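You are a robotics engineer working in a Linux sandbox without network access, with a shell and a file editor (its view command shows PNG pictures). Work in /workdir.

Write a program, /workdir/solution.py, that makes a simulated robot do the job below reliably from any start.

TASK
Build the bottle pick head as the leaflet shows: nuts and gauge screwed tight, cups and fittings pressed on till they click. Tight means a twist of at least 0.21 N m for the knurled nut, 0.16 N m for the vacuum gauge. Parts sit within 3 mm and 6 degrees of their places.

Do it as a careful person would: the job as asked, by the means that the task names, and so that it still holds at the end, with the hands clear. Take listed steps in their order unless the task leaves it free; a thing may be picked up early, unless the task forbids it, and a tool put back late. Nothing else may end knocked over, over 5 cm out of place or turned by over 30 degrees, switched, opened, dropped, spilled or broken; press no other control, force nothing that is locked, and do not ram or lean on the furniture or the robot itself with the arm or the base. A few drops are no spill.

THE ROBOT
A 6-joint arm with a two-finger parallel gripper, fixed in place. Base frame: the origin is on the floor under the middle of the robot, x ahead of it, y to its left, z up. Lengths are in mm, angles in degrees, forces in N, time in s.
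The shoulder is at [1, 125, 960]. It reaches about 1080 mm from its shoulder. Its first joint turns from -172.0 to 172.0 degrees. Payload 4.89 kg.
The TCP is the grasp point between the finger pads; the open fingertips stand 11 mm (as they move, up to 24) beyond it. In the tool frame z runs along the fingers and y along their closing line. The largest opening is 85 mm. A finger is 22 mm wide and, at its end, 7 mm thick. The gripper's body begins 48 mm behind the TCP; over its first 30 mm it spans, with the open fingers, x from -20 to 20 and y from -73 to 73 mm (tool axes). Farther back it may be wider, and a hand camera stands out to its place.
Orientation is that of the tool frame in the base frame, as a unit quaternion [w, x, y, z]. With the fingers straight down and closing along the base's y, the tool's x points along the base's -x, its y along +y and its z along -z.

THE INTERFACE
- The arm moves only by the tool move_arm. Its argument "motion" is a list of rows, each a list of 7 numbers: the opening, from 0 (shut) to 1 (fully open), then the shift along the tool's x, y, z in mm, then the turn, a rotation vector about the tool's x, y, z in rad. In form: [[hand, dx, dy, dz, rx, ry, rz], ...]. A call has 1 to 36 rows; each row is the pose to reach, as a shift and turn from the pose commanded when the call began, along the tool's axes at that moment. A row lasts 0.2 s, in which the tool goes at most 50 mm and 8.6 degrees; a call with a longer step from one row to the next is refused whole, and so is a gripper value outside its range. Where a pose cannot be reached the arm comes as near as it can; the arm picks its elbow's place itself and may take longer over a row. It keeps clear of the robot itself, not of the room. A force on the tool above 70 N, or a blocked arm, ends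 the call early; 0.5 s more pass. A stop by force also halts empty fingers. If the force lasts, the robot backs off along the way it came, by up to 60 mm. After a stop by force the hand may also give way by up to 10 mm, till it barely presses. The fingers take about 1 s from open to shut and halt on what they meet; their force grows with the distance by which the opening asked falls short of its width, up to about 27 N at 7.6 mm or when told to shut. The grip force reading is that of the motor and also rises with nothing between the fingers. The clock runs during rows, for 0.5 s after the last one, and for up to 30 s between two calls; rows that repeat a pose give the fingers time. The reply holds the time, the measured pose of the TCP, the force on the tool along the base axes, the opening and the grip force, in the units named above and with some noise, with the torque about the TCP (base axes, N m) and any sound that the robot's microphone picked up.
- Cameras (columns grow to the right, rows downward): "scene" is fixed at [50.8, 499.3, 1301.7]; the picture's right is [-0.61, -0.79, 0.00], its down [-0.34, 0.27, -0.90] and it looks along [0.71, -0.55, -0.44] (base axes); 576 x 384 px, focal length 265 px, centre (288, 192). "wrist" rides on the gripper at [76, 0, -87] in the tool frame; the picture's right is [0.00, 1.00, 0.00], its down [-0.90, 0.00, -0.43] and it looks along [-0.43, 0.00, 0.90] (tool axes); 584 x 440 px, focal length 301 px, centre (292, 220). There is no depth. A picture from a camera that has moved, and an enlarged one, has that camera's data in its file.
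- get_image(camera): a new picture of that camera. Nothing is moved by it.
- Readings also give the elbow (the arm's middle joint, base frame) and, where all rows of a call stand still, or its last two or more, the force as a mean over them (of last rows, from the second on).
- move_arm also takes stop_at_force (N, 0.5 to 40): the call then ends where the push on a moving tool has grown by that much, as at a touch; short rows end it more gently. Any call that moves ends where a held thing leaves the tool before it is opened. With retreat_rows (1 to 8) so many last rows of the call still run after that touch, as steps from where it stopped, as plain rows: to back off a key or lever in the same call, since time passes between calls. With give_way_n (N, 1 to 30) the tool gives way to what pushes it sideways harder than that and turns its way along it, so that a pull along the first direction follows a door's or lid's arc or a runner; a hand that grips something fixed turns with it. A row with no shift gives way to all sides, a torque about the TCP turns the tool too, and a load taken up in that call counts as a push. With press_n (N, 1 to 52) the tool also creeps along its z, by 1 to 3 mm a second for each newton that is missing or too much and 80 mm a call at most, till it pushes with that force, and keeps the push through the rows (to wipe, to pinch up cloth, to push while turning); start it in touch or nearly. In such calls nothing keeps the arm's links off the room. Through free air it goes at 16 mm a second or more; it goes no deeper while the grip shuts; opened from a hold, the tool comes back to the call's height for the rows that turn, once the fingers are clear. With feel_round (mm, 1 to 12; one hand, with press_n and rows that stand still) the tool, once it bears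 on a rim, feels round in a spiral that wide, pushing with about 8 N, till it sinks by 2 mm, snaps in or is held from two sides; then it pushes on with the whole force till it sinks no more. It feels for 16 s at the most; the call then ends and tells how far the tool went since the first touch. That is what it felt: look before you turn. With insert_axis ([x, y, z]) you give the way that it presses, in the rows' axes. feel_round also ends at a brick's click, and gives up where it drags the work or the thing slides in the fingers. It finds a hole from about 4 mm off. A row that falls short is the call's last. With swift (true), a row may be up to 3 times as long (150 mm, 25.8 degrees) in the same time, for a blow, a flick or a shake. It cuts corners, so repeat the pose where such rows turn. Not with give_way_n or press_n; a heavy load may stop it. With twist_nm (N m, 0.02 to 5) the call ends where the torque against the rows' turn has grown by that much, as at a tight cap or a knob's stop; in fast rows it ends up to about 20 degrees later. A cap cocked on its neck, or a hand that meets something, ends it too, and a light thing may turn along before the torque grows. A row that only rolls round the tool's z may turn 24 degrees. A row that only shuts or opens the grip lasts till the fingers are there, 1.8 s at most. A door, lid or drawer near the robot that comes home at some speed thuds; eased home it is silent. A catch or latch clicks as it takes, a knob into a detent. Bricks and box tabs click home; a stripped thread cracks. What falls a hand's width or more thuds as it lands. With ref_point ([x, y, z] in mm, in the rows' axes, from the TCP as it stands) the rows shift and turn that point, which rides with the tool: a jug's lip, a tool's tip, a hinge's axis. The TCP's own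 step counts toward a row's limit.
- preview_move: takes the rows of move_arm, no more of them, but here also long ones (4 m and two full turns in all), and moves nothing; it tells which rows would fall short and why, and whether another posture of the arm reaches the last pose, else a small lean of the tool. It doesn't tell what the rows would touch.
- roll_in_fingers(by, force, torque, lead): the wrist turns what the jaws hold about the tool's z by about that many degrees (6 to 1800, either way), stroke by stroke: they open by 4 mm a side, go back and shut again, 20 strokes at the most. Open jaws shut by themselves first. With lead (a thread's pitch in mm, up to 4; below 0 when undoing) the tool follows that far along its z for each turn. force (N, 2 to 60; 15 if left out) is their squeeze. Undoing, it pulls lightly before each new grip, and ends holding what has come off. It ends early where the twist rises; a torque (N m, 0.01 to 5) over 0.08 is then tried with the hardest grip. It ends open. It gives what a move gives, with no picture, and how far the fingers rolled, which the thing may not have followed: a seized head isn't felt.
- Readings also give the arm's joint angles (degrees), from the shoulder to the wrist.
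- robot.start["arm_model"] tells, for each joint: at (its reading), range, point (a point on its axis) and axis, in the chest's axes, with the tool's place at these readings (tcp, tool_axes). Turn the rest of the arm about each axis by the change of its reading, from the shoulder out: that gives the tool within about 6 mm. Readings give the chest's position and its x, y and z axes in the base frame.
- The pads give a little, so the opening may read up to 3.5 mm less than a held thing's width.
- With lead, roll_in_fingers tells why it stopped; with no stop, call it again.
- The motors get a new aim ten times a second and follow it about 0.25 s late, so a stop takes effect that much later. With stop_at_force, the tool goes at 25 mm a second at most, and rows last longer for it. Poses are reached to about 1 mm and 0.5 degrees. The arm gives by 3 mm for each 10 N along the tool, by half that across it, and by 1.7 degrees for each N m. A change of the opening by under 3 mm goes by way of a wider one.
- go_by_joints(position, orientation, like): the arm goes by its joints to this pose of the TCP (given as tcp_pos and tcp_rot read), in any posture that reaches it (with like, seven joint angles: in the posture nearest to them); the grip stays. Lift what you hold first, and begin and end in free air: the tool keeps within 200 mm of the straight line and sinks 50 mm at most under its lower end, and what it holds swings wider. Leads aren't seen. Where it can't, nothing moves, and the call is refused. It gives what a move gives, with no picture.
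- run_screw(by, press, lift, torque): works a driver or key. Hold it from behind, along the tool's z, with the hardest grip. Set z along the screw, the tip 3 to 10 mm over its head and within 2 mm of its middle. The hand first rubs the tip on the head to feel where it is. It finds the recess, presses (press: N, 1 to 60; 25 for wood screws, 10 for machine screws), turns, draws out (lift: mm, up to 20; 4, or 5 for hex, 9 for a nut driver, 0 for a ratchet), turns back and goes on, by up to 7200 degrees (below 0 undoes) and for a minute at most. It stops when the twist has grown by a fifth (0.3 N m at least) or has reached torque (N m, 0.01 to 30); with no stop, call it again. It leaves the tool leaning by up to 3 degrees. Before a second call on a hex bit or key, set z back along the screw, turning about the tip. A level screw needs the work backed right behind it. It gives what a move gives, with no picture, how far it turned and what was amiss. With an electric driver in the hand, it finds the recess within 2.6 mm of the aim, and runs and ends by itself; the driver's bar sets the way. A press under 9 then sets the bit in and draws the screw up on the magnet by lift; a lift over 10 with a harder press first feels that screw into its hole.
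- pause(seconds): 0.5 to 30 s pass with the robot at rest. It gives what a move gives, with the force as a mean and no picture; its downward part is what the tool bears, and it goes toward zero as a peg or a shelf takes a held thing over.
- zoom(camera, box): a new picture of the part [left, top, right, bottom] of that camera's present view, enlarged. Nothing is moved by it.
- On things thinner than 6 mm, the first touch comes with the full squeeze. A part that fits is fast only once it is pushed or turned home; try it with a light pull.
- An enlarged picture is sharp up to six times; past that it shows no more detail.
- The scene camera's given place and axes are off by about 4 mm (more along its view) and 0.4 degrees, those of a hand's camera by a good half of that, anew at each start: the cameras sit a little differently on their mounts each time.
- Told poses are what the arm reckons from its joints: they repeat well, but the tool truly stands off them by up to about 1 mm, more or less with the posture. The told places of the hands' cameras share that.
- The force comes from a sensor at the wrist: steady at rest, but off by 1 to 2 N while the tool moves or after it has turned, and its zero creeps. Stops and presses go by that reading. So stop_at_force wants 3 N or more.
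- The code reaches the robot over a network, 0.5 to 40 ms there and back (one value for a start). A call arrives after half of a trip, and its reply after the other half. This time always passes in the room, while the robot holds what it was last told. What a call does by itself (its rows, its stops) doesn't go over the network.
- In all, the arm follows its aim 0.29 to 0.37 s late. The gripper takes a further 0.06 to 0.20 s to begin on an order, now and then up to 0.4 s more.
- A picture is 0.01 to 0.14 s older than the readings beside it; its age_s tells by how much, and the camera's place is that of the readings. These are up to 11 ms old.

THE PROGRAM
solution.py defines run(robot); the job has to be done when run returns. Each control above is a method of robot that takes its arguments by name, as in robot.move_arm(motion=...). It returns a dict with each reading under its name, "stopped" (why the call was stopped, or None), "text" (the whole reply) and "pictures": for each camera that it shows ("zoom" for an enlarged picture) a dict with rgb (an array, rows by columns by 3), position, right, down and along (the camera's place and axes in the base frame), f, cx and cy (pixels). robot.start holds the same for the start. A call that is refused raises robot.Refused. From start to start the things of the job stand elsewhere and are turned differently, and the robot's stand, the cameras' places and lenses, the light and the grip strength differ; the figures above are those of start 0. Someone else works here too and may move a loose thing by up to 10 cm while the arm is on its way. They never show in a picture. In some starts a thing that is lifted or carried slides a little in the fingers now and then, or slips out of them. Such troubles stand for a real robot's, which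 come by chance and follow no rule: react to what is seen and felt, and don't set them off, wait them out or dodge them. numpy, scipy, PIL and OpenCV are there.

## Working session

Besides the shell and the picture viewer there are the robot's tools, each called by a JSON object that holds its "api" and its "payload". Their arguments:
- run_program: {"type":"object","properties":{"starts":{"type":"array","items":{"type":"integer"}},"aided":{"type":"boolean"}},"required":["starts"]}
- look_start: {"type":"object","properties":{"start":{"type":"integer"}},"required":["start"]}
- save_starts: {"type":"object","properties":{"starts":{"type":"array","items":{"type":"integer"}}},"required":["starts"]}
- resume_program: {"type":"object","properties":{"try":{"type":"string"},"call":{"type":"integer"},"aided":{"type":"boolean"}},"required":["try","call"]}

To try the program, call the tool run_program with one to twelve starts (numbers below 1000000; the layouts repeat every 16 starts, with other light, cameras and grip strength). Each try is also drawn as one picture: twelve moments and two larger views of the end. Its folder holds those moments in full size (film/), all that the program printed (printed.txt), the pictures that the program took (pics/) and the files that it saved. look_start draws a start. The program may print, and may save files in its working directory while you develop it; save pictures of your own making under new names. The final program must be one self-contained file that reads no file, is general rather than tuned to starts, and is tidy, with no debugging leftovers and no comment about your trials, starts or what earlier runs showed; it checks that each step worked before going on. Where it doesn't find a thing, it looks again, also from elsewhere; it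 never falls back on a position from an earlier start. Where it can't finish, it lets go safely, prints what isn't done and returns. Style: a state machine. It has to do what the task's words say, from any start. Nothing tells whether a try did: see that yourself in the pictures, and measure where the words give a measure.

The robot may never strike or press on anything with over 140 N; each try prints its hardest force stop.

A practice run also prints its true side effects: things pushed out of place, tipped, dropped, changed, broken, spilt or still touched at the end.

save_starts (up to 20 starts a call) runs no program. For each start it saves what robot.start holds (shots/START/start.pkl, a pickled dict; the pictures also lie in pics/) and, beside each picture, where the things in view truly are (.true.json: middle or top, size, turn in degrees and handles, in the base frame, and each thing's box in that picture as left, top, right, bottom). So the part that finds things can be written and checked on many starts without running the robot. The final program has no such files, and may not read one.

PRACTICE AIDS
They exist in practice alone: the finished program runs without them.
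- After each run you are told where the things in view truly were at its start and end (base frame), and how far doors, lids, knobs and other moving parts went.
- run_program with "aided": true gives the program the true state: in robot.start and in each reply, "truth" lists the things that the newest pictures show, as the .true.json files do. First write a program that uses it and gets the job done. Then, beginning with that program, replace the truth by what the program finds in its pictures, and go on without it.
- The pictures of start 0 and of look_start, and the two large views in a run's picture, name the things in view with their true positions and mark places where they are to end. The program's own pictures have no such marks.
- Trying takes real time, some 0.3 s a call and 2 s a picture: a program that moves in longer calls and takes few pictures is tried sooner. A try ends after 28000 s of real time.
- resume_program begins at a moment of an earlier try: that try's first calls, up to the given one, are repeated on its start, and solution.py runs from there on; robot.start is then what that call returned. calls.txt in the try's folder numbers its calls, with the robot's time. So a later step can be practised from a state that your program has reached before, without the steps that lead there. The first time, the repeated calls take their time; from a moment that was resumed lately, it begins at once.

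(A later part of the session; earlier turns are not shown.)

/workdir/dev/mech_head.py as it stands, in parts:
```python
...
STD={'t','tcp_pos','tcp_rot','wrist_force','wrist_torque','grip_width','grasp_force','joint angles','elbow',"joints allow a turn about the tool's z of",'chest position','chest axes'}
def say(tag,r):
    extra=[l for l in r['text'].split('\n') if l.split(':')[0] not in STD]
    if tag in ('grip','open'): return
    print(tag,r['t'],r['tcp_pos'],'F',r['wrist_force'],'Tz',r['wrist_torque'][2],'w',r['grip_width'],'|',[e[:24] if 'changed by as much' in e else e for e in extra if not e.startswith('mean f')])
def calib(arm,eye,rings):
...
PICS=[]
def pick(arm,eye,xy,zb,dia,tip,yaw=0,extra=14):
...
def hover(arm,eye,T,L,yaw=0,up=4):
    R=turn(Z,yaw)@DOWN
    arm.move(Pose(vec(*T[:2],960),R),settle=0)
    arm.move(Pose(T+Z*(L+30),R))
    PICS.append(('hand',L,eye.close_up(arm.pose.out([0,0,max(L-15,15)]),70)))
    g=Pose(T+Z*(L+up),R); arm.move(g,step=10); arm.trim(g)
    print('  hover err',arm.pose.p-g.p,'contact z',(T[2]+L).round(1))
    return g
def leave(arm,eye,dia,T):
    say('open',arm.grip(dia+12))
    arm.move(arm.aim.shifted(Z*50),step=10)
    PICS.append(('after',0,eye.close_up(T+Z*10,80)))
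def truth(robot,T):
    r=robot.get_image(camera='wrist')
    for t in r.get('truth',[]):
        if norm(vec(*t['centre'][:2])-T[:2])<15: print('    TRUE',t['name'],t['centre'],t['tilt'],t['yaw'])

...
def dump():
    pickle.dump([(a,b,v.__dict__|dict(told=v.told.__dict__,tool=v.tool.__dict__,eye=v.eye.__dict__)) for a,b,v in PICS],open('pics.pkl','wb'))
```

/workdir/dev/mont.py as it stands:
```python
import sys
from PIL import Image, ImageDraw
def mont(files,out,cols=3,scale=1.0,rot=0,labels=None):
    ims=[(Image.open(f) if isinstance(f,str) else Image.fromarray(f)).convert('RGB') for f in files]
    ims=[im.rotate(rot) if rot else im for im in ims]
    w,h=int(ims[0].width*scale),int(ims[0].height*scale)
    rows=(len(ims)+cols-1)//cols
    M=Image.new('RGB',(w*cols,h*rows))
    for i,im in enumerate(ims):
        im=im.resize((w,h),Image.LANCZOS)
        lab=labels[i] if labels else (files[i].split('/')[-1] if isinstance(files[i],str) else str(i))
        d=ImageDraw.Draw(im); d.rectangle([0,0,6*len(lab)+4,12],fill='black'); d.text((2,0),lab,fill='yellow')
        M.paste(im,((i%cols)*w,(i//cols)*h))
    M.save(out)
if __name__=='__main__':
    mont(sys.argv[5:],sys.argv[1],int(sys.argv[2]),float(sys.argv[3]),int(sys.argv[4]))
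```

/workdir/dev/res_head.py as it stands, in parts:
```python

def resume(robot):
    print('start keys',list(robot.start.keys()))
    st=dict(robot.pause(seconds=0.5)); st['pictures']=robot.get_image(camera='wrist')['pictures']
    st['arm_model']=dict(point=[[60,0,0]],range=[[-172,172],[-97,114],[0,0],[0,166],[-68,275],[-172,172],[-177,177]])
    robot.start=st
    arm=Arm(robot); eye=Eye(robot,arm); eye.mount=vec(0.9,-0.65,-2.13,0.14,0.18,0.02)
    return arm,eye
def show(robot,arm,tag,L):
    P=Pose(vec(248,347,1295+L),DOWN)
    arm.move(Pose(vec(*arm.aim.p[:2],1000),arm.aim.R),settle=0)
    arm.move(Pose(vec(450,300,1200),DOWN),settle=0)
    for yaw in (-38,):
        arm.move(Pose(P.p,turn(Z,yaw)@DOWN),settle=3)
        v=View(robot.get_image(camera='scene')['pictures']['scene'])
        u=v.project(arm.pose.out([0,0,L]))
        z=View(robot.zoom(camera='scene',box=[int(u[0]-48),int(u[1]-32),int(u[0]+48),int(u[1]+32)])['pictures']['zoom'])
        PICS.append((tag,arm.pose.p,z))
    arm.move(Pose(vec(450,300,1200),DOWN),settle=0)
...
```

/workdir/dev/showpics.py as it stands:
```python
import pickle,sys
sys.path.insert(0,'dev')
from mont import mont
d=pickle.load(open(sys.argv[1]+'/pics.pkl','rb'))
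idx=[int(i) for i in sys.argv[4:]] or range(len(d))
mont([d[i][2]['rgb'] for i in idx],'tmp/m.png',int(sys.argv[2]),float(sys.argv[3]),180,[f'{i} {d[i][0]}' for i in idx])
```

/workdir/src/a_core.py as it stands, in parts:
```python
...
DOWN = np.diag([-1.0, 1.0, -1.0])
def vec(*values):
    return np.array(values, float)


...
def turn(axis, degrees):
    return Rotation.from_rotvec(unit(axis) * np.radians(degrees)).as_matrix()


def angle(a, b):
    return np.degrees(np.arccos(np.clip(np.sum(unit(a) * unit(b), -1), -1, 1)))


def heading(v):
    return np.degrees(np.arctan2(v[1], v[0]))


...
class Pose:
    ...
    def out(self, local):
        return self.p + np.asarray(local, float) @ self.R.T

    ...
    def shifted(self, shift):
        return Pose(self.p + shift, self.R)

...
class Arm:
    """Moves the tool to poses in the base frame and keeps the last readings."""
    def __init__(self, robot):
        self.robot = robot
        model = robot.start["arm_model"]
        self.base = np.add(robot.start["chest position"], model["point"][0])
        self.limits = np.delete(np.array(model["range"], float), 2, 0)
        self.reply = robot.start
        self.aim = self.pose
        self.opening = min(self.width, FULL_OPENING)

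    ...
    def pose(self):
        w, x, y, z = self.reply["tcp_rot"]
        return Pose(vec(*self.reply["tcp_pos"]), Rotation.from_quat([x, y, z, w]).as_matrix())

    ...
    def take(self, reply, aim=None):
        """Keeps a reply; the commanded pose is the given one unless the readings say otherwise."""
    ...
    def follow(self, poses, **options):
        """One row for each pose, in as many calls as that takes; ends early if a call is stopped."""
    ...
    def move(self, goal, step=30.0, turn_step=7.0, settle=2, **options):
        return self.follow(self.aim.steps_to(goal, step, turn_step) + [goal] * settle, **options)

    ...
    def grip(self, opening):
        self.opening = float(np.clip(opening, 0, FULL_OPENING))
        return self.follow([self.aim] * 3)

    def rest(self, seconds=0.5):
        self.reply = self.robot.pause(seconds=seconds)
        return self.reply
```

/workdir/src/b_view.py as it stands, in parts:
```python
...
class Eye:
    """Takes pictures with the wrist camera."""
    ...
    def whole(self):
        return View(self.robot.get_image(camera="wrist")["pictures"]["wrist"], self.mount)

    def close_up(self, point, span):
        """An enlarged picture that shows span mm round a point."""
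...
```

View /workdir/tmp/m.png

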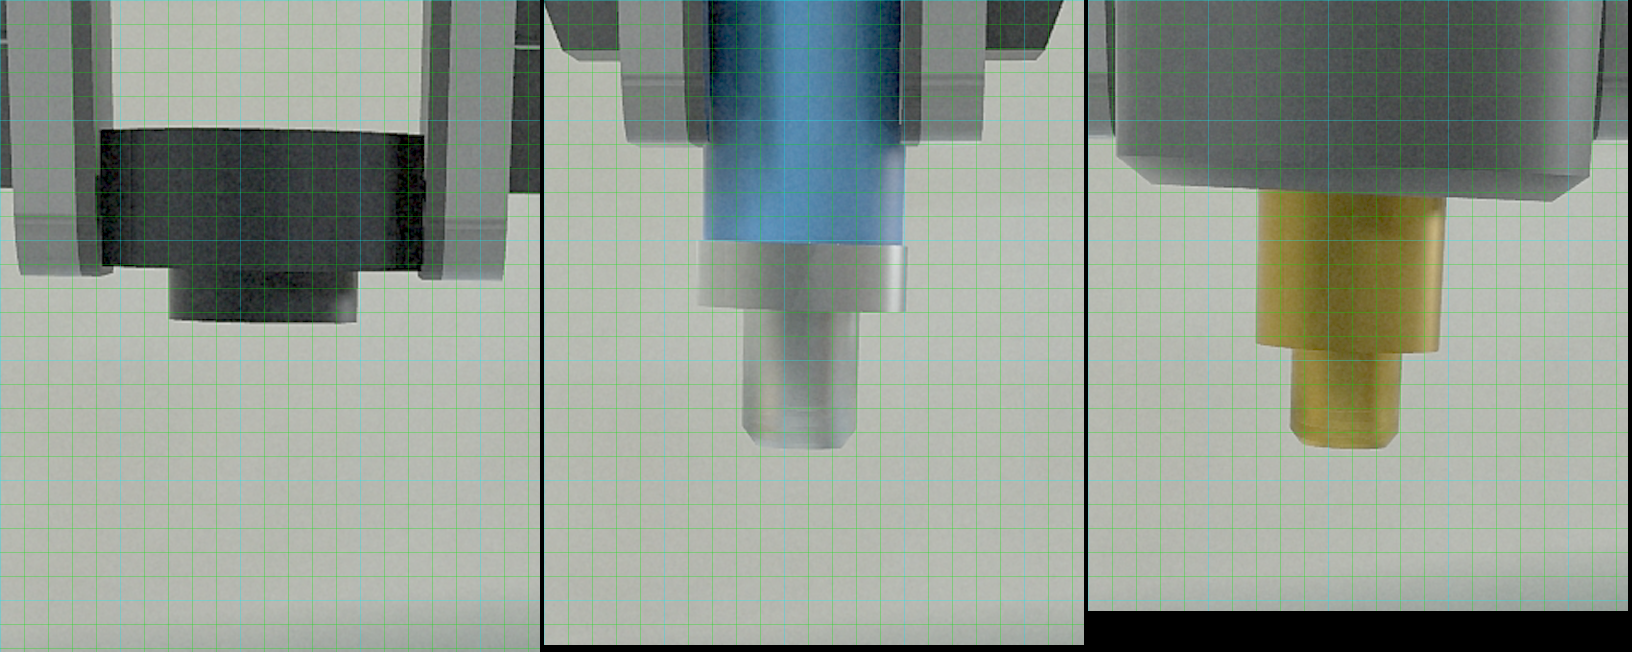

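```bash
cd /workdir
python - <<'E'
s=open('src/a_core.py').read()
s=s.replace("""        self.reply = robot.start
        self.aim""","""        self.bias = np.zeros(3)
        self.reply = robot.start
        self.aim""").replace('Pose(vec(*self.reply["tcp_pos"]), Rot','Pose(self.bias + self.reply["tcp_pos"], Rot')
open('src/a_core.py','w').write(s)
s=open('dev/res_head.py').read()
s=s[s.index('def show'):]
s='''
def resume(robot):
    arm=Arm(robot); eye=Eye(robot,arm); eye.mount=vec(0.9,-0.65,-2.13,0.14,0.18,0.02)
    arm.bias=vec(0.2,1.0,0.15); arm.aim=arm.pose
    b,r=vec(720.15,236.23,792.56),vec(720.19,66.16,792.83)
    return arm,eye,Pose((b+r)/2,turn(Z,heading(b-r)-90))
'''+s
open('dev/res_head.py','w').write(s)
s=open('dev/mech_head.py').read()
s=s.replace("[e[:24] if 'changed by as much' in e else e for","[e[:24] if 'changed by as much' in e else e.split('; the commanded')[0] for")
open('dev/mech_head.py','w').write(s)
E
tail -3 runs/011_start0/calls.txt
cat > dev/ex7.py <<'E'

def run(robot):
    arm,eye,M=resume(robot)
    try:
        arm.move(Pose(vec(*arm.aim.p[:2],950),DOWN))
        L=pick(arm,eye,(583.2,190),752.6,28,-1,85); print('w',arm.width,arm.reply['wrist_force'],arm.reply['wrist_torque'])
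        PICS.append(('bar',0,eye.whole()))
        T=M.out([50,0,70]); g=hover(arm,eye,T,L,90); PICS.append(('bar',0,eye.whole())); truth(robot,T)
        r=arm.move(g.shifted(-Z*(42+4+3)),step=1.5,stop_at_force=5,settle=0); say('bar touch',r); print('depth',g.p[2]-4-arm.pose.p[2]); truth(robot,T)
        PICS.append(('bar',0,eye.whole()))
        for k in range(2):
            if g.p[2]-4-arm.pose.p[2]<40:
                r=arm.follow([arm.aim]*5,press_n=6,feel_round=2); arm.aim=arm.pose; say('feel',r); print('depth',g.p[2]-4-arm.pose.p[2]); truth(robot,T)
        leave(arm,eye,28,T-Z*40); truth(robot,T); PICS.append(('bar',0,eye.whole()))
        L=pick(arm,eye,(599.2,452),740.6,28,4,0)
        T=M.out([50,140,47.5]); g=hover(arm,eye,T,L,0)
        r=arm.move(g.shifted(-Z*(12+4+3)),step=1,stop_at_force=4,settle=0); say('nut touch',r); print('depth',g.p[2]-4-arm.pose.p[2]); truth(robot,T)
        r=arm.follow([arm.aim]*5,press_n=6,feel_round=2); arm.aim=arm.pose; say('feel',r); print('depth',g.p[2]-4-arm.pose.p[2]); truth(robot,T)
        PICS.append(('nut',0,eye.close_up(T,60)))
        arm.rest()
        for k in range(2):
            r=arm.take(robot.roll_in_fingers(by=720,force=15,torque=0.3,lead=2.5)); say('roll',r); print('depth',g.p[2]-4-arm.pose.p[2],r['joint angles'][-1]); truth(robot,T)
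        PICS.append(('nut',0,eye.close_up(T,60)))
        arm.rest()
    finally:
        dump()
E
cat src/a_core.py src/b_view.py dev/mech_head.py dev/res_head.py dev/ex7.py > solution.py
```

```text
358 711.9 s zoom
359 716.2 s move_arm
360 716.2 s zoom
```

{"api": "resume_program", "payload": {"try": "011_start0", "call": 359, "aided": true}}

```text
start 0: the program crashed; ended at 717 s after 0 calls; force stops 0; side effects: none; picture: runs/012_start0/film.png
truly, at the start (base frame, mm): coil spring middle [603.0, 575.0, 752.0], turned -80.0 degrees; cup stem middle [803.0, 556.0, 790.0], turned -5.0 degrees; coil spring middle [788.0, 339.0, 752.0], turned 152.0 degrees; cup stem middle [798.0, 504.0, 790.0], turned -5.0 degrees; coil spring middle [884.0, 531.0, 752.0], turned 141.0 degrees; cup stem middle [793.0, 453.0, 790.0], turned -5.0 degrees; coil spring middle [675.0, 57.0, 752.0], turned 145.0 degrees; cup stem middle [788.0, 401.0, 790.0], turned -5.0 degrees; spacer sleeve middle [886.0, 465.0, 754.0], turned -27.0 degrees; spacer sleeve middle [715.0, 462.0, 772.0], turned 118.0 degrees; keeper bar middle [583.0, 189.0, 756.0], turned -95.0 degrees; suction cup middle [681.0, -302.0, 755.0], turned 72.0 degrees; suction cup middle [746.0, -283.0, 754.0], turned -23.0 degrees; suction cup middle [600.0, -193.0, 755.0], turned -8.0 degrees; suction cup middle [840.0, -249.0, 755.0], turned 38.0 degrees; knurled nut middle [557.0, 208.0, 750.0], turned 120.0 degrees
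truly, at the end (base frame, mm): coil spring middle [854.0, 458.0, 752.0], turned 141.0 degrees; spacer sleeve middle [770.0, 10.0, 806.0], turned -25.0 degrees; spacer sleeve middle [769.0, 290.0, 806.0], turned 116.0 degrees; keeper bar middle [583.0, 189.0, 756.0], turned -95.0 degrees; suction cup middle [681.0, -302.0, 755.0], turned 72.0 degrees; suction cup middle [746.0, -283.0, 754.0], turned -23.0 degrees; suction cup middle [600.0, -193.0, 755.0], turned -8.0 degrees; suction cup middle [840.0, -249.0, 755.0], turned 38.0 degrees; knurled nut middle [557.0, 208.0, 750.0], turned 120.0 degrees; blue air fitting middle [600.0, 379.0, 758.0], turned 95.0 degrees; knurled nut middle [599.0, 451.0, 747.0], turned -34.0 degrees; vacuum gauge middle [586.0, -60.0, 759.0], turned 16.0 degrees; keeper rest middle [583.0, 189.0, 746.0], turned -95.0 degrees; stem board middle [736.0, 484.0, 753.0], turned -95.0 degrees; cup board middle [730.0, -160.0, 753.0], turned -90.0 degrees
Traceback (most recent call last):
  File "solution.py", line 384, in run
    arm,eye,M=resume(robot)
              ~~~~~~^^^^^^^
  File "solution.py", line 364, in resume
    arm=Arm(robot); eye=Eye(robot,arm); eye.mount=vec(0.9,-0.65,-2.13,0.14,0.18,0.02)
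                        ~~~^^^^^^^^^^^
  File "solution.py", line 257, in __init__
    self.lens = View(robot.start["pictures"]["wrist"])
                     ~~~~~~~~~~~~~~~~~~~~~~~^^^^^^^^^
KeyError: 'wrist'
```

```bash
cd /workdir && sed -i 's/self.lens = View(robot.start\["pictures"\]\["wrist"\])/self.lens = self.whole()/' src/b_view.py && cat src/a_core.py src/b_view.py dev/mech_head.py dev/res_head.py dev/ex7.py > solution.py
```

```text
(no output)
```

{"api": "resume_program", "payload": {"try": "011_start0", "call": 359, "aided": true}}

```text
start 0: the program ran to its end; ended at 925 s after 63 calls; force stops 0; side effects: none; picture: runs/013_start0/film.png
truly, at the start (base frame, mm): coil spring middle [603.0, 575.0, 752.0], turned -80.0 degrees; cup stem middle [803.0, 556.0, 790.0], turned -5.0 degrees; coil spring middle [788.0, 339.0, 752.0], turned 152.0 degrees; cup stem middle [798.0, 504.0, 790.0], turned -5.0 degrees; coil spring middle [884.0, 531.0, 752.0], turned 141.0 degrees; cup stem middle [793.0, 453.0, 790.0], turned -5.0 degrees; coil spring middle [675.0, 57.0, 752.0], turned 145.0 degrees; cup stem middle [788.0, 401.0, 790.0], turned -5.0 degrees; spacer sleeve middle [886.0, 465.0, 754.0], turned -27.0 degrees; spacer sleeve middle [715.0, 462.0, 772.0], turned 118.0 degrees; keeper bar middle [583.0, 189.0, 756.0], turned -95.0 degrees; suction cup middle [681.0, -302.0, 755.0], turned 72.0 degrees; suction cup middle [746.0, -283.0, 754.0], turned -23.0 degrees; suction cup middle [600.0, -193.0, 755.0], turned -8.0 degrees; suction cup middle [840.0, -249.0, 755.0], turned 38.0 degrees; knurled nut middle [557.0, 208.0, 750.0], turned 120.0 degrees
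truly, at the end (base frame, mm): coil spring middle [770.0, 229.0, 801.0], turned 15.0 degrees; cup stem middle [770.0, 229.0, 816.0], turned -5.0 degrees; coil spring middle [770.0, 176.0, 800.0], turned 150.0 degrees; cup stem middle [770.0, 176.0, 816.0], turned -10.0 degrees; coil spring middle [854.0, 458.0, 752.0], turned 141.0 degrees; cup stem middle [770.0, 124.0, 816.0], turned -6.0 degrees; coil spring middle [770.0, 123.0, 801.0], turned -125.0 degrees; cup stem middle [770.0, 71.0, 814.0], turned -7.0 degrees; spacer sleeve middle [769.0, 290.0, 806.0], turned 116.0 degrees; keeper bar middle [771.0, 151.0, 824.0], turned -90.0 degrees; suction cup middle [681.0, -302.0, 755.0], turned 72.0 degrees; suction cup middle [746.0, -283.0, 754.0], turned -23.0 degrees; suction cup middle [600.0, -193.0, 755.0], turned -8.0 degrees; suction cup middle [840.0, -249.0, 755.0], turned 38.0 degrees; knurled nut middle [556.0, 208.0, 747.0], turned 137.0 degrees; blue air fitting middle [600.0, 379.0, 758.0], turned 95.0 degrees
w 27.9 [0.4, 0.1, -2.4] [-0.02, 0.07, -0.03]
  hover err [ 0.23 -0.21 -0.03] contact z 885.6
    TRUE keeper bar [770.0, 151.0, 866.0] 0 -90.0
bar touch 753.8 [770.6, 149.4, 848.0] F [0.0, 0.2, -0.2] Tz 0.01 w 27.9 | ['stopped in row 32: the f']
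depth 37.43252074573638
    TRUE keeper bar [771.0, 150.0, 824.0] 0 -90.0
feel 759.0 [768.8, 148.8, 848.0] F [1.2, -0.2, -1.6] Tz -0.03 w 27.9 | ['the tool went since the first touch: [-1.8, -0.7, 0.0]', 'stopped in row 5: it sank and bears again, or is held from two sides']
depth 37.43252074573638
    TRUE keeper bar [769.0, 149.0, 824.0] 1 -90.0
feel 775.7 [770.5, 150.5, 847.6] F [-0.3, -0.1, -0.8] Tz 0.13 w 28.6 | ['the tool went since the first touch: [2.0, 1.4, -0.3]', 'stopped in row 5: it sank and bears again, or is held from two sides']
depth 37.83252074573636
    TRUE keeper bar [771.0, 151.0, 824.0] 0 -90.0
    TRUE keeper bar [771.0, 151.0, 824.0] 0 -90.0
  hover err [-0.24 -0.01 -0.63] contact z 868.1
nut touch 809.3 [770.6, 290.3, 863.7] F [0.2, 0.8, 0.7] Tz 0.01 w 27.2 | ['stopped in row 11: the f']
depth 4.232520745736338
    TRUE spacer sleeve [769.0, 290.0, 806.0] 0 116.0
    TRUE knurled nut [770.0, 290.0, 842.0] 0 -31.0
feel 817.5 [770.8, 290.2, 863.2] F [0.2, 0.7, 0.7] Tz -0.07 w 26.5 | ['the tool went since the first touch: [0.2, -0.1, -0.5]', 'stopped in row 5: it sank and bears again, or is held from two sides']
depth 4.732520745736338
    TRUE spacer sleeve [769.0, 290.0, 806.0] 0 116.0
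    TRUE knurled nut [770.0, 290.0, 842.0] 0 -30.0
roll 869.9 [769.3, 290.6, 861.5] F [0.1, 0.1, 0.3] Tz 0.0 w 40.1 | ['fingers rolled: 720.0', 'strokes: 6']
depth 6.432520745736383 16.5
    TRUE spacer sleeve [769.0, 290.0, 806.0] 0 116.0
    TRUE knurled nut [770.0, 290.0, 840.0] 0 -27.0
roll 924.3 [769.5, 290.5, 859.3] F [0.0, 0.0, 0.4] Tz 0.01 w 39.1 | ['fingers rolled: 720.0', 'strokes: 6']
depth 8.632520745736429 16.8
    TRUE spacer sleeve [769.0, 290.0, 806.0] 0 116.0
    TRUE knurled nut [770.0, 290.0, 837.0] 0 -27.0
```

```bash
cd /workdir && tail -2 runs/013_start0/calls.txt && python dev/showpics.py runs/013_start0 4 0.7 && cat > dev/ex8.py <<'E'

def run(robot):
    arm,eye,M=resume(robot)
    try:
        T=M.out([50,140,47.5])
        for k in range(3):
            r=arm.take(robot.roll_in_fingers(by=720,force=15,torque=0.3,lead=1.25)); say('roll',r); print(r['text'] if k==1 else '',r['stopped'],r['joint angles'][-1]); truth(robot,T)
        arm.opening=36
        arm.move(Pose(arm.aim.p,turn(Z,30)@DOWN)); arm.grip(0); say('gripped',arm.rest()); truth(robot,T)
        for tw in (0.2,0.3,0.4,0.6,1.0):
            a=arm.aim
            r=arm.move(Pose(a.p,turn(Z,-15)@a.R),turn_step=1,twist_nm=tw); say('twist %s'%tw,r); print(heading(-arm.pose.R[:,0]),r['grasp_force']); truth(robot,T)
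        leave(arm,eye,28,T)
        arm.rest()
    finally:
        dump()
E
cat src/a_core.py src/b_view.py dev/mech_head.py dev/res_head.py dev/ex8.py > solution.py
```

```text
421 924.4 s zoom
422 925.4 s pause
```

View /workdir/tmp/m.png

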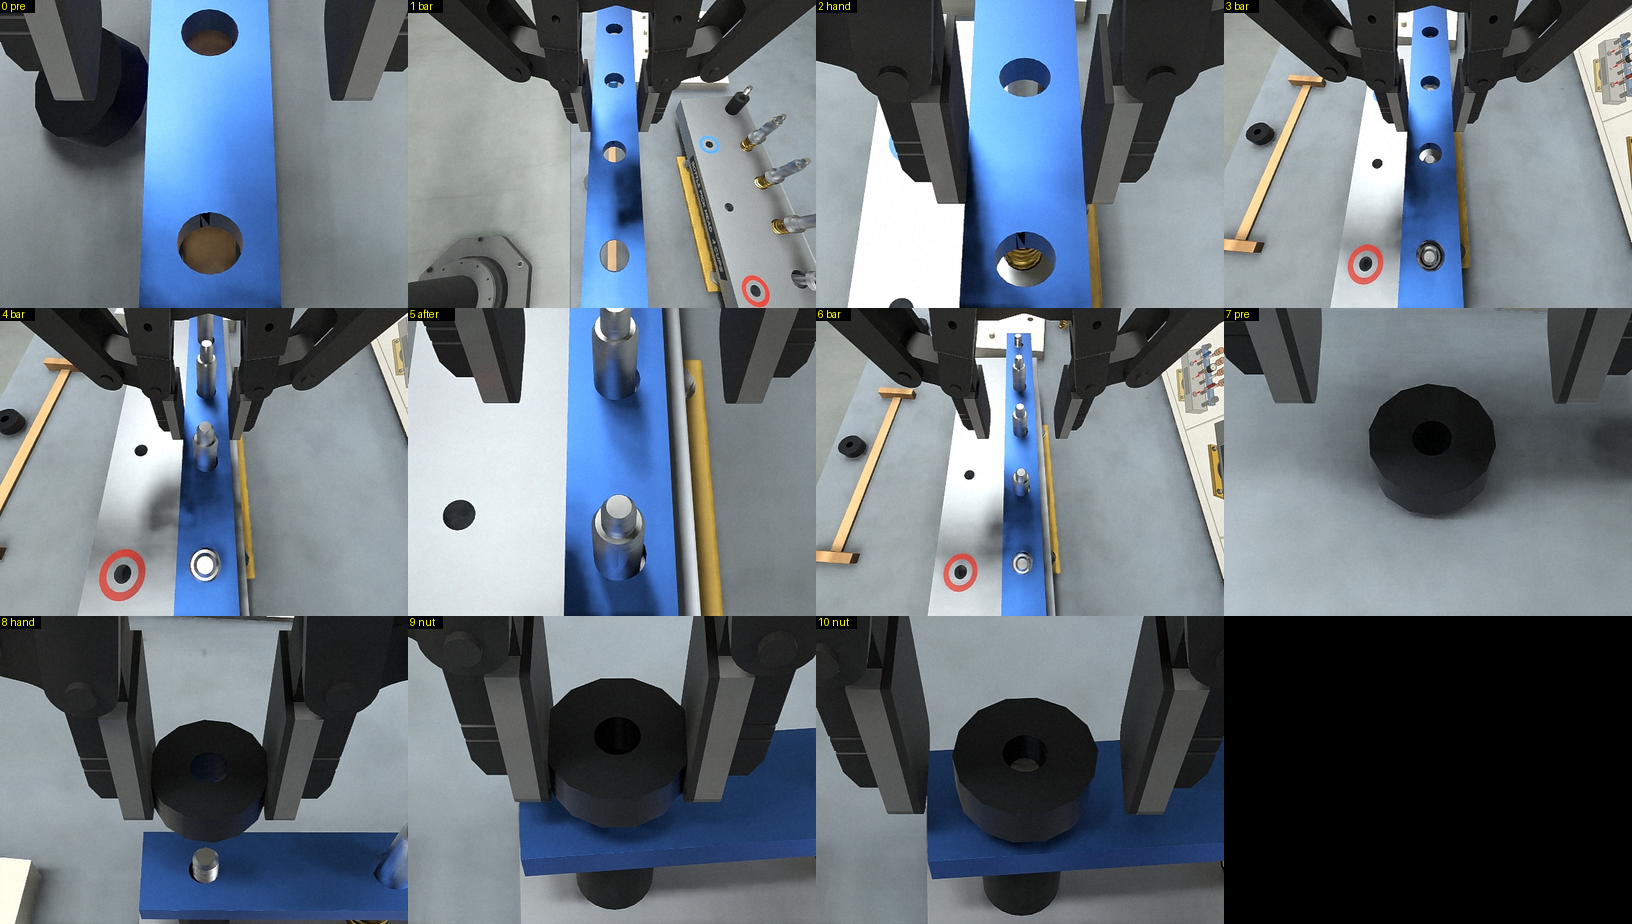

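{"api": "resume_program", "payload": {"try": "013_start0", "call": 422, "aided": true}}

```text
start 0: the program ran to its end; ended at 1026 s after 25 calls; force stops 0; side effects: none; picture: runs/014_start0/film.png
truly, at the start (base frame, mm): coil spring middle [603.0, 575.0, 752.0], turned -80.0 degrees; cup stem middle [803.0, 556.0, 790.0], turned -5.0 degrees; coil spring middle [788.0, 339.0, 752.0], turned 152.0 degrees; cup stem middle [798.0, 504.0, 790.0], turned -5.0 degrees; coil spring middle [884.0, 531.0, 752.0], turned 141.0 degrees; cup stem middle [793.0, 453.0, 790.0], turned -5.0 degrees; coil spring middle [675.0, 57.0, 752.0], turned 145.0 degrees; cup stem middle [788.0, 401.0, 790.0], turned -5.0 degrees; spacer sleeve middle [886.0, 465.0, 754.0], turned -27.0 degrees; spacer sleeve middle [715.0, 462.0, 772.0], turned 118.0 degrees; keeper bar middle [583.0, 189.0, 756.0], turned -95.0 degrees; suction cup middle [681.0, -302.0, 755.0], turned 72.0 degrees; suction cup middle [746.0, -283.0, 754.0], turned -23.0 degrees; suction cup middle [600.0, -193.0, 755.0], turned -8.0 degrees; suction cup middle [840.0, -249.0, 755.0], turned 38.0 degrees; knurled nut middle [557.0, 208.0, 750.0], turned 120.0 degrees
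truly, at the end (base frame, mm): coil spring middle [770.0, 229.0, 800.0], turned 15.0 degrees; cup stem middle [770.0, 229.0, 816.0], turned -5.0 degrees; coil spring middle [770.0, 176.0, 800.0], turned 150.0 degrees; cup stem middle [770.0, 176.0, 816.0], turned -11.0 degrees; coil spring middle [854.0, 458.0, 752.0], turned 141.0 degrees; cup stem middle [770.0, 124.0, 816.0], turned -6.0 degrees; coil spring middle [770.0, 123.0, 800.0], turned -125.0 degrees; cup stem middle [770.0, 71.0, 814.0], turned -7.0 degrees; spacer sleeve middle [769.0, 290.0, 806.0], turned 116.0 degrees; keeper bar middle [770.0, 151.0, 824.0], turned -90.0 degrees; suction cup middle [681.0, -302.0, 755.0], turned 72.0 degrees; suction cup middle [746.0, -283.0, 754.0], turned -23.0 degrees; suction cup middle [600.0, -193.0, 755.0], turned -8.0 degrees; suction cup middle [840.0, -249.0, 755.0], turned 38.0 degrees; knurled nut middle [556.0, 208.0, 747.0], turned 137.0 degrees; blue air fitting middle [600.0, 379.0, 758.0], turned 95.0 degrees
 [0.0, -0.5, -0.1] Tz -0.01 w 39.1 | ['fingers rolled: 9.0', 'strokes: 2', 'stopped: the twist at the wrist rose to the torque asked for']
t: 989.7
tcp_pos: [770.2, 289.8, 862.0]
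tcp_rot: [-0.002, 0.141, 0.99, 0.014]
wrist_force: [0.0, -0.5, -0.1]
mean force: [0.02, -0.25, 0.04]
wrist_torque: [0.08, 0.02, -0.01]
grip_width: 39.1
grasp_force: 0.1
joint angles: [11.7, 44.1, 0.0, 70.4, 114.8, 88.5, 27.9]
elbow: [348.2, 66.9, 1265.0]
chest position: [-0.1, -0.0, 960.1]
chest axes: [[1.0, 0.0, 0.0], [0.0, 1.0, 0.0], [0.0, 0.0, 1.0]]
fingers rolled: 9.0
strokes: 2
stopped: the twist at the wrist rose to the torque asked for the twist at the wrist rose to the torque asked for 27.9
    TRUE spacer sleeve [769.0, 290.0, 806.0] 0 116.0
    TRUE knurled nut [770.0, 290.0, 835.0] 0 -40.0
roll 1002.0 [770.3, 289.7, 862.2] F [-0.4, -0.8, 0.2] Tz -0.01 w 40.5 | ['fingers rolled: 1.0', 'strokes: 2', 'stopped: the twist at the wrist rose to the torque asked for']
 the twist at the wrist rose to the torque asked for 32.8
    TRUE spacer sleeve [769.0, 290.0, 806.0] 0 116.0
    TRUE knurled nut [770.0, 290.0, 835.0] 0 -43.0
gripped 1007.4 [769.9, 290.3, 862.3] F [-0.5, 2.7, 0.5] Tz -0.05 w 26.9 | []
    TRUE spacer sleeve [769.0, 290.0, 806.0] 0 116.0
    TRUE knurled nut [770.0, 290.0, 835.0] 0 -43.0
twist 0.2 1009.6 [770.1, 290.5, 862.1] F [-0.9, 1.0, 0.2] Tz -0.16 w 25.8 | ['stopped in row 8: the torque grew by the amount asked']
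23.653302929996123 26.7
    TRUE spacer sleeve [769.0, 290.0, 806.0] 0 116.0
    TRUE knurled nut [770.0, 290.0, 835.0] 0 -43.0
twist 0.3 1010.8 [770.1, 290.5, 862.1] F [-0.1, 0.9, 0.1] Tz -0.1 w 25.8 | ['stopped in row 4: the torque grew by the amount asked']
22.956858555163336 26.6
    TRUE spacer sleeve [769.0, 290.0, 806.0] 0 116.0
    TRUE knurled nut [770.0, 290.0, 835.0] 0 -43.0
twist 0.4 1012.1 [770.1, 290.5, 862.1] F [0.0, 0.1, 0.2] Tz -0.07 w 25.8 | ['stopped in row 4: the torque grew by the amount asked']
22.01322219531106 26.8
    TRUE spacer sleeve [769.0, 290.0, 806.0] 0 116.0
    TRUE knurled nut [770.0, 290.0, 835.0] 0 -44.0
twist 0.6 1017.2 [770.3, 290.5, 862.0] F [0.3, -0.7, 0.0] Tz 0.25 w 27.5 | []
7.5672106722602335 26.7
    TRUE spacer sleeve [769.0, 290.0, 806.0] 0 116.0
    TRUE knurled nut [770.0, 290.0, 835.0] 0 -45.0
twist 1.0 1021.3 [770.4, 290.4, 862.0] F [-0.5, -1.1, 0.5] Tz 0.13 w 27.5 | []
-7.452881497604921 27.0
    TRUE spacer sleeve [769.0, 290.0, 806.0] 0 116.0
    TRUE knurled nut [770.0, 290.0, 835.0] 0 -46.0
```

```bash
cd /workdir && head -3 runs/014_start0/printed.txt; tail -1 runs/014_start0/calls.txt
cat > dev/ex9.py <<'E'

def push(arm,tag,T,z0,forces=(8,14,20,28,36)):
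    for f in forces:
        r=arm.follow([arm.aim]*6,press_n=f); arm.aim=arm.pose; say(tag+' press %d'%f,r); print('   depth',round(z0-arm.pose.p[2],1)); truth(arm.robot,T)
        if 'click' in r['text']: print(r['text'],[k for k in r if k not in STD]); break
def run(robot):
    arm,eye,M=resume(robot)
    try:
        for xy,v,tip in (((600.5,-192),78,10),((681.2,-301),26,13)):
            L=pick(arm,eye,xy,740.6,33,tip,90); print('w',arm.width)
            T=M.out([50,v,70]); g=hover(arm,eye,T,L,90)
            r=arm.move(g.shifted(-Z*(9+4+3)),step=1,stop_at_force=4,settle=0); say('cup touch',r); print('depth',g.p[2]-4-arm.pose.p[2]); truth(robot,T)
            push(arm,'cup',T,g.p[2]-4)
            leave(arm,eye,33,T); truth(robot,T)
        L=pick(arm,eye,(600.3,380),740.6,17,22,0); print('w',arm.width)
        T=M.out([0,85,0]); g=hover(arm,eye,T,L,0)
        r=arm.move(g.shifted(-Z*(11+4+3)),step=1,stop_at_force=4,settle=0); say('fit touch',r); print('depth',g.p[2]-4-arm.pose.p[2]); truth(robot,T)
        push(arm,'fit',T,g.p[2]-4)
        leave(arm,eye,17,T); truth(robot,T)
        L=pick(arm,eye,(586.5,-59.5),740.6,40,26,0); print('w',arm.width)
        T=M.out([0,0,0]); g=hover(arm,eye,T,L,0)
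        r=arm.move(g.shifted(-Z*(8+4+3)),step=1,stop_at_force=4,settle=0); say('gauge touch',r); print('depth',g.p[2]-4-arm.pose.p[2]); truth(robot,T)
        arm.rest()
    finally:
        dump()
E
sed -i "s/if norm(vec(\*t\['centre'\]\[:2\])-T\[:2\])<15:/if norm(vec(*t['centre'][:2])-T[:2])<15 and abs(t['centre'][2]-T[2])<32:/" dev/mech_head.py
cat src/a_core.py src/b_view.py dev/mech_head.py dev/res_head.py dev/ex9.py > solution.py
```

```text
roll 976.7 [770.0, 289.9, 861.9] F [0.2, -0.1, -0.7] Tz 0.0 w 39.1 | ['fingers rolled: 720.0', 'strokes: 6']
 None 11.4
    TRUE spacer sleeve [769.0, 290.0, 806.0] 0 116.0
447 1026.2 s pause
```

{"api": "resume_program", "payload": {"try": "014_start0", "call": 447, "aided": true}}

```text
start 0: the program ran to its end; ended at 1195 s after 120 calls; force stops 0; side effects: head gauge is still touched; picture: runs/015_start0/film.png
truly, at the start (base frame, mm): coil spring middle [603.0, 575.0, 752.0], turned -80.0 degrees; cup stem middle [803.0, 556.0, 790.0], turned -5.0 degrees; coil spring middle [788.0, 339.0, 752.0], turned 152.0 degrees; cup stem middle [798.0, 504.0, 790.0], turned -5.0 degrees; coil spring middle [884.0, 531.0, 752.0], turned 141.0 degrees; cup stem middle [793.0, 453.0, 790.0], turned -5.0 degrees; coil spring middle [675.0, 57.0, 752.0], turned 145.0 degrees; cup stem middle [788.0, 401.0, 790.0], turned -5.0 degrees; spacer sleeve middle [886.0, 465.0, 754.0], turned -27.0 degrees; spacer sleeve middle [715.0, 462.0, 772.0], turned 118.0 degrees; keeper bar middle [583.0, 189.0, 756.0], turned -95.0 degrees; suction cup middle [681.0, -302.0, 755.0], turned 72.0 degrees; suction cup middle [746.0, -283.0, 754.0], turned -23.0 degrees; suction cup middle [600.0, -193.0,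 755.0], turned -8.0 degrees; suction cup middle [840.0, -249.0, 755.0], turned 38.0 degrees; knurled nut middle [557.0, 208.0, 750.0], turned 120.0 degrees
truly, at the end (base frame, mm): coil spring middle [770.0, 229.0, 800.0], turned 14.0 degrees; cup stem middle [771.0, 229.0, 816.0], turned -6.0 degrees; coil spring middle [770.0, 176.0, 800.0], turned 151.0 degrees; cup stem middle [771.0, 176.0, 816.0], turned -9.0 degrees; coil spring middle [854.0, 458.0, 752.0], turned 141.0 degrees; cup stem middle [770.0, 124.0, 816.0], turned -6.0 degrees; coil spring middle [770.0, 123.0, 800.0], turned -125.0 degrees; cup stem middle [770.0, 71.0, 814.0], turned -7.0 degrees; spacer sleeve middle [770.0, 11.0, 806.0], turned -25.0 degrees; spacer sleeve middle [769.0, 290.0, 806.0], turned 116.0 degrees; keeper bar middle [770.0, 151.0, 824.0], turned -90.0 degrees; suction cup middle [746.0, -283.0, 754.0], turned -23.0 degrees; suction cup middle [771.0, 229.0, 868.0], turned -10.0 degrees; suction cup middle [840.0, -249.0, 755.0], turned 38.0 degrees; knurled nut middle [556.0, 208.0, 747.0], turned 137.0 degrees; blue air fitting middle [720.0, 235.0, 799.0], turned 97.0 degrees
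1.0, 229.0, 868.0] 1 -9.0
cup press 36 1067.6 [771.7, 228.4, 881.1] F [-2.1, 1.3, 31.0] Tz 0.01 w 32.0 | []
   depth 14.9
    TRUE suction cup [771.0, 229.0, 868.0] 1 -10.0
    TRUE suction cup [771.0, 229.0, 868.0] 0 -10.0
w 32.3
  hover err [ 0.04  0.39 -0.18] contact z 899.1
cup touch 1107.7 [770.1, 176.4, 890.3] F [-0.1, -0.3, 0.0] Tz -0.01 w 32.3 | ['heard: snap', 'stopped in row 17: the f']
depth 8.677044403180616
    TRUE suction cup [770.0, 176.0, 868.0] 0 73.0
cup press 8 1109.6 [770.1, 176.1, 890.2] F [-0.7, 1.2, 7.8] Tz -0.01 w 32.3 | []
   depth 8.8
    TRUE suction cup [770.0, 176.0, 868.0] 0 73.0
cup press 14 1111.5 [770.6, 176.3, 890.1] F [-2.1, 0.4, 13.2] Tz 0.01 w 32.3 | []
   depth 8.9
    TRUE suction cup [771.0, 176.0, 868.0] 0 73.0
cup press 20 1113.4 [770.3, 176.3, 890.1] F [-1.2, 0.3, 21.4] Tz -0.01 w 32.3 | []
   depth 8.9
    TRUE suction cup [770.0, 176.0, 868.0] 0 73.0
cup press 28 1115.3 [770.6, 176.2, 889.9] F [-0.8, 0.3, 27.1] Tz -0.01 w 32.3 | []
   depth 9.1
    TRUE suction cup [771.0, 176.0, 868.0] 0 73.0
cup press 36 1117.2 [771.3, 176.3, 884.0] F [-2.2, 0.2, 31.1] Tz -0.02 w 32.3 | []
   depth 15.0
    TRUE suction cup [771.0, 176.0, 868.0] 1 74.0
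    TRUE suction cup [771.0, 177.0, 868.0] 0 74.0
w 16.7
  hover err [-0.05  0.31 -0.14] contact z 839.2
fit touch 1151.3 [719.8, 234.9, 834.8] F [0.5, 0.7, -1.4] Tz 0.0 w 16.7 | ['stopped in row 11: the f']
depth 4.237819163183758
    TRUE blue air fitting [720.0, 235.0, 806.0] 1 96.0
fit press 8 1153.2 [720.0, 235.6, 832.5] F [-2.7, -0.1, 6.9] Tz 0.0 w 16.7 | []
   depth 6.5
    TRUE blue air fitting [721.0, 235.0, 804.0] 2 96.0
fit press 14 1155.1 [719.8, 235.7, 827.6] F [-2.8, -0.6, 10.1] Tz 0.02 w 16.7 | ['heard: snap']
   depth 11.4
    TRUE blue air fitting [720.0, 235.0, 799.0] 2 96.0
fit press 20 1157.0 [719.8, 235.6, 827.5] F [-4.8, -0.8, 18.1] Tz 0.02 w 16.7 | []
   depth 11.5
    TRUE blue air fitting [720.0, 235.0, 799.0] 2 96.0
fit press 28 1158.9 [720.6, 235.7, 824.2] F [-7.1, -1.0, 25.8] Tz -0.04 w 16.7 | []
   depth 14.8
    TRUE blue air fitting [720.0, 235.0, 799.0] 2 96.0
fit press 36 1160.8 [721.0, 235.2, 820.1] F [-6.8, -1.7, 36.7] Tz 0.0 w 16.7 | []
   depth 18.9
    TRUE blue air fitting [720.0, 235.0, 799.0] 0 97.0
    TRUE blue air fitting [720.0, 235.0, 799.0] 0 97.0
w 39.4
  hover err [-0.17  0.91  0.16] contact z 841.3
gauge touch 1194.2 [718.9, 150.6, 838.9] F [0.2, -0.3, 0.2] Tz -0.02 w 39.1 | ['stopped in row 10: the f']
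depth 2.2431883760690425
```

```bash
cd /workdir && head -8 runs/015_start0/printed.txt; tail -1 runs/015_start0/calls.txt; python dev/showpics.py runs/015_start0 4 0.7;  cat > dev/ex10.py <<'E'

def run(robot):
    arm,eye,M=resume(robot); arm.opening=0
    T=M.out([0,0,0])
    def look():
        PICS.append(('g',0,eye.close_up(T+Z*33,90)))
    try:
        look()
        r=arm.follow([arm.aim]*5,press_n=6); arm.aim=arm.pose; say('press',r)
        arm.grip(48); look(); arm.move(Pose(arm.aim.p,turn(Z,25)@DOWN)); look()
        for k in range(4):
            r=arm.take(robot.roll_in_fingers(by=50,force=15,torque=0.22,lead=1.0)); say('roll',r); print(heading(-arm.pose.R[:,0]),angle(arm.pose.R[:,2],-Z)); look()
            arm.opening=48
            arm.move(Pose(arm.aim.p,turn(Z,25)@DOWN),turn_step=20)
        print([k for k in r])
        arm.rest()
    finally:
        dump()
E
cat src/a_core.py src/b_view.py dev/mech_head.py dev/res_head.py dev/ex10.py > solution.py
```

```text
w 32.0
  hover err [-0.25 -0.61 -0.08] contact z 896.1
cup touch 1058.1 [769.9, 228.4, 892.6] F [-0.6, 0.6, -0.7] Tz 0.01 w 32.0 | ['stopped in row 11: the f']
depth 3.377044403180548
    TRUE suction cup [770.0, 228.0, 873.0] 0 -9.0
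cup press 8 1060.0 [770.2, 228.6, 886.7] F [-0.9, 1.7, 7.5] Tz 0.02 w 32.0 | ['heard: snap']
   depth 9.3
    TRUE suction cup [770.0, 229.0, 868.0] 0 -9.0
567 1195.3 s pause
```

View /workdir/tmp/m.png

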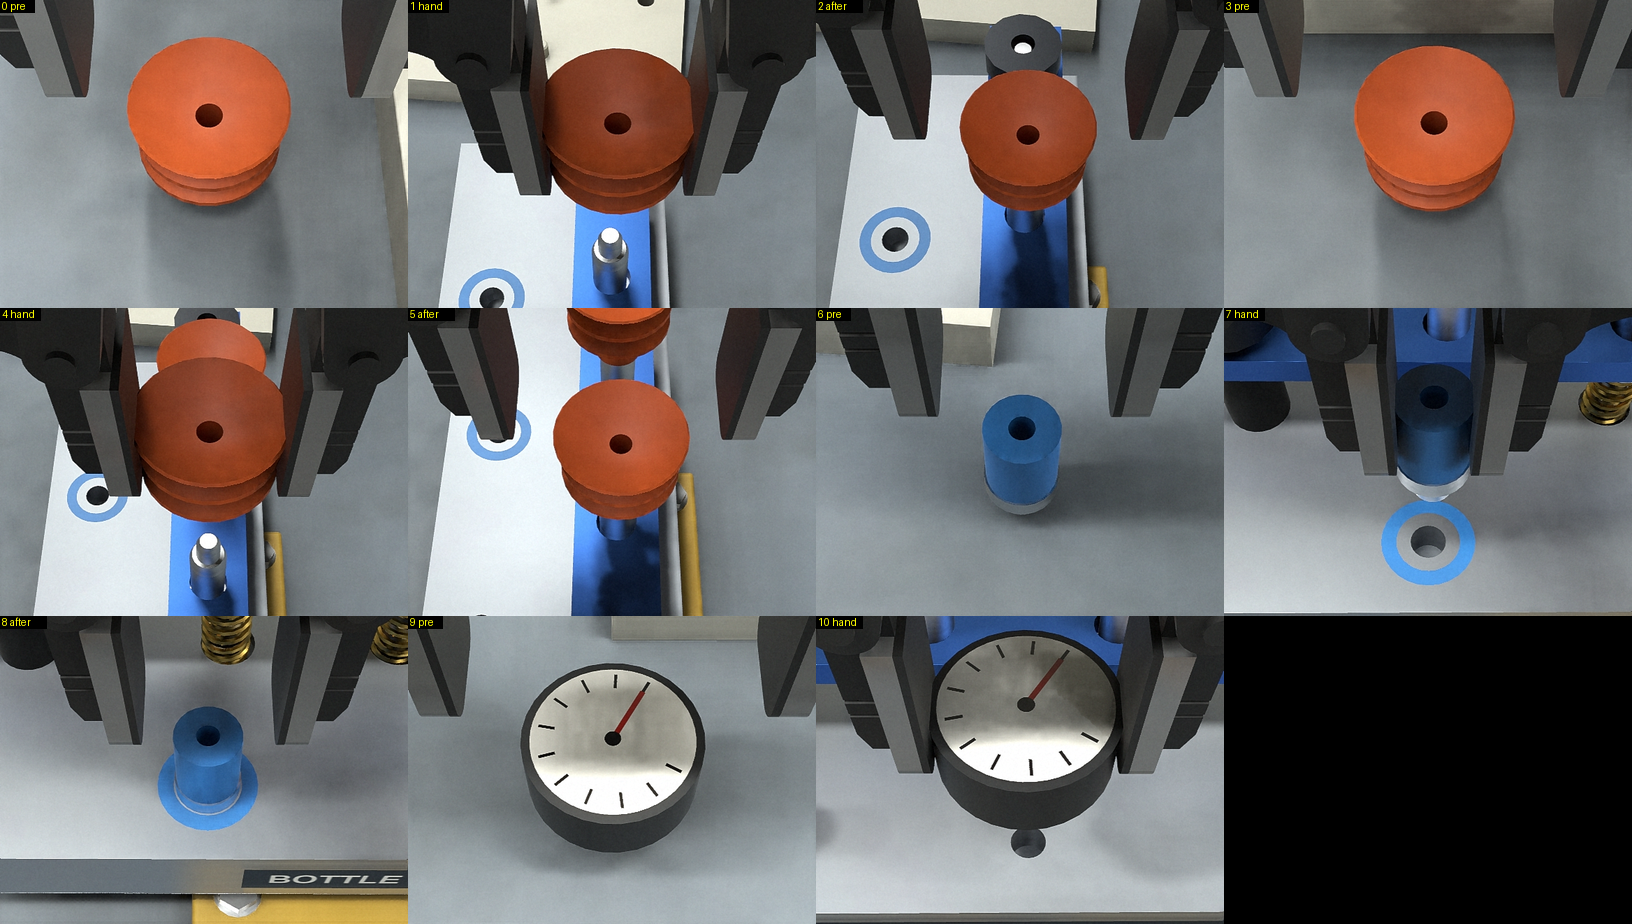

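{"api": "resume_program", "payload": {"try": "015_start0", "call": 567, "aided": true}}

```text
start 0: the program ran to its end; ended at 1219 s after 20 calls; force stops 0; side effects: none; picture: runs/016_start0/film.png
truly, at the start (base frame, mm): coil spring middle [603.0, 575.0, 752.0], turned -80.0 degrees; cup stem middle [803.0, 556.0, 790.0], turned -5.0 degrees; coil spring middle [788.0, 339.0, 752.0], turned 152.0 degrees; cup stem middle [798.0, 504.0, 790.0], turned -5.0 degrees; coil spring middle [884.0, 531.0, 752.0], turned 141.0 degrees; cup stem middle [793.0, 453.0, 790.0], turned -5.0 degrees; coil spring middle [675.0, 57.0, 752.0], turned 145.0 degrees; cup stem middle [788.0, 401.0, 790.0], turned -5.0 degrees; spacer sleeve middle [886.0, 465.0, 754.0], turned -27.0 degrees; spacer sleeve middle [715.0, 462.0, 772.0], turned 118.0 degrees; keeper bar middle [583.0, 189.0, 756.0], turned -95.0 degrees; suction cup middle [681.0, -302.0, 755.0], turned 72.0 degrees; suction cup middle [746.0, -283.0, 754.0], turned -23.0 degrees; suction cup middle [600.0, -193.0, 755.0], turned -8.0 degrees; suction cup middle [840.0, -249.0, 755.0], turned 38.0 degrees; knurled nut middle [557.0, 208.0, 750.0], turned 120.0 degrees
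truly, at the end (base frame, mm): cup stem middle [771.0, 229.0, 816.0], turned -6.0 degrees; coil spring middle [770.0, 176.0, 800.0], turned 151.0 degrees; cup stem middle [771.0, 176.0, 816.0], turned -9.0 degrees; coil spring middle [854.0, 458.0, 752.0], turned 141.0 degrees; cup stem middle [770.0, 124.0, 816.0], turned -6.0 degrees; coil spring middle [770.0, 123.0, 800.0], turned -125.0 degrees; cup stem middle [770.0, 71.0, 814.0], turned -7.0 degrees; spacer sleeve middle [769.0, 290.0, 806.0], turned 116.0 degrees; keeper bar middle [770.0, 151.0, 824.0], turned -90.0 degrees; suction cup middle [771.0, 177.0, 868.0], turned 77.0 degrees; suction cup middle [746.0, -283.0, 754.0], turned -23.0 degrees; suction cup middle [771.0, 229.0, 868.0], turned -10.0 degrees; suction cup middle [840.0, -249.0, 755.0], turned 38.0 degrees; knurled nut middle [556.0, 208.0, 747.0], turned 137.0 degrees; blue air fitting middle [651.0, 249.0, 749.0], turned 79.0 degrees; knurled nut middle [770.0, 290.0, 835.0], turned -46.0 degrees
press 1197.4 [719.5, 150.2, 815.9] F [-1.6, -0.4, 6.5] Tz 0.01 w 0.0 | []
roll 1204.6 [719.1, 150.8, 815.7] F [0.8, 0.3, -0.3] Tz 0.0 w 0.0 | ['fingers rolled: 0.0', 'strokes: 0', 'stopped: the jaws are shut, and hold nothing']
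25.40546383521049 0.0
roll 1208.7 [719.1, 150.9, 816.2] F [0.3, 0.0, -0.8] Tz -0.01 w 0.0 | ['fingers rolled: 0.0', 'strokes: 0', 'stopped: the jaws are shut, and hold nothing']
24.821549437437145 0.0
roll 1212.7 [719.1, 150.9, 816.2] F [0.4, 0.6, -0.3] Tz 0.0 w 0.0 | ['fingers rolled: 0.0', 'strokes: 0', 'stopped: the jaws are shut, and hold nothing']
24.821549437437145 0.0
roll 1216.8 [719.1, 150.9, 816.2] F [0.8, 0.2, -0.3] Tz 0.0 w 0.0 | ['fingers rolled: 0.0', 'strokes: 0', 'stopped: the jaws are shut, and hold nothing']
25.293706997229283 0.0
['stopped', 'text', 't', 'tcp_pos', 'tcp_rot', 'wrist_force', 'mean force', 'wrist_torque', 'grip_width', 'grasp_force', 'joint angles', 'elbow', 'chest position', 'chest axes', 'fingers rolled', 'strokes', 'truth', 'pictures']
```

```bash
cd /workdir && tail -1 runs/016_start0/calls.txt; python dev/showpics.py runs/016_start0 4 0.6
```

```text
587 1219.1 s pause
```

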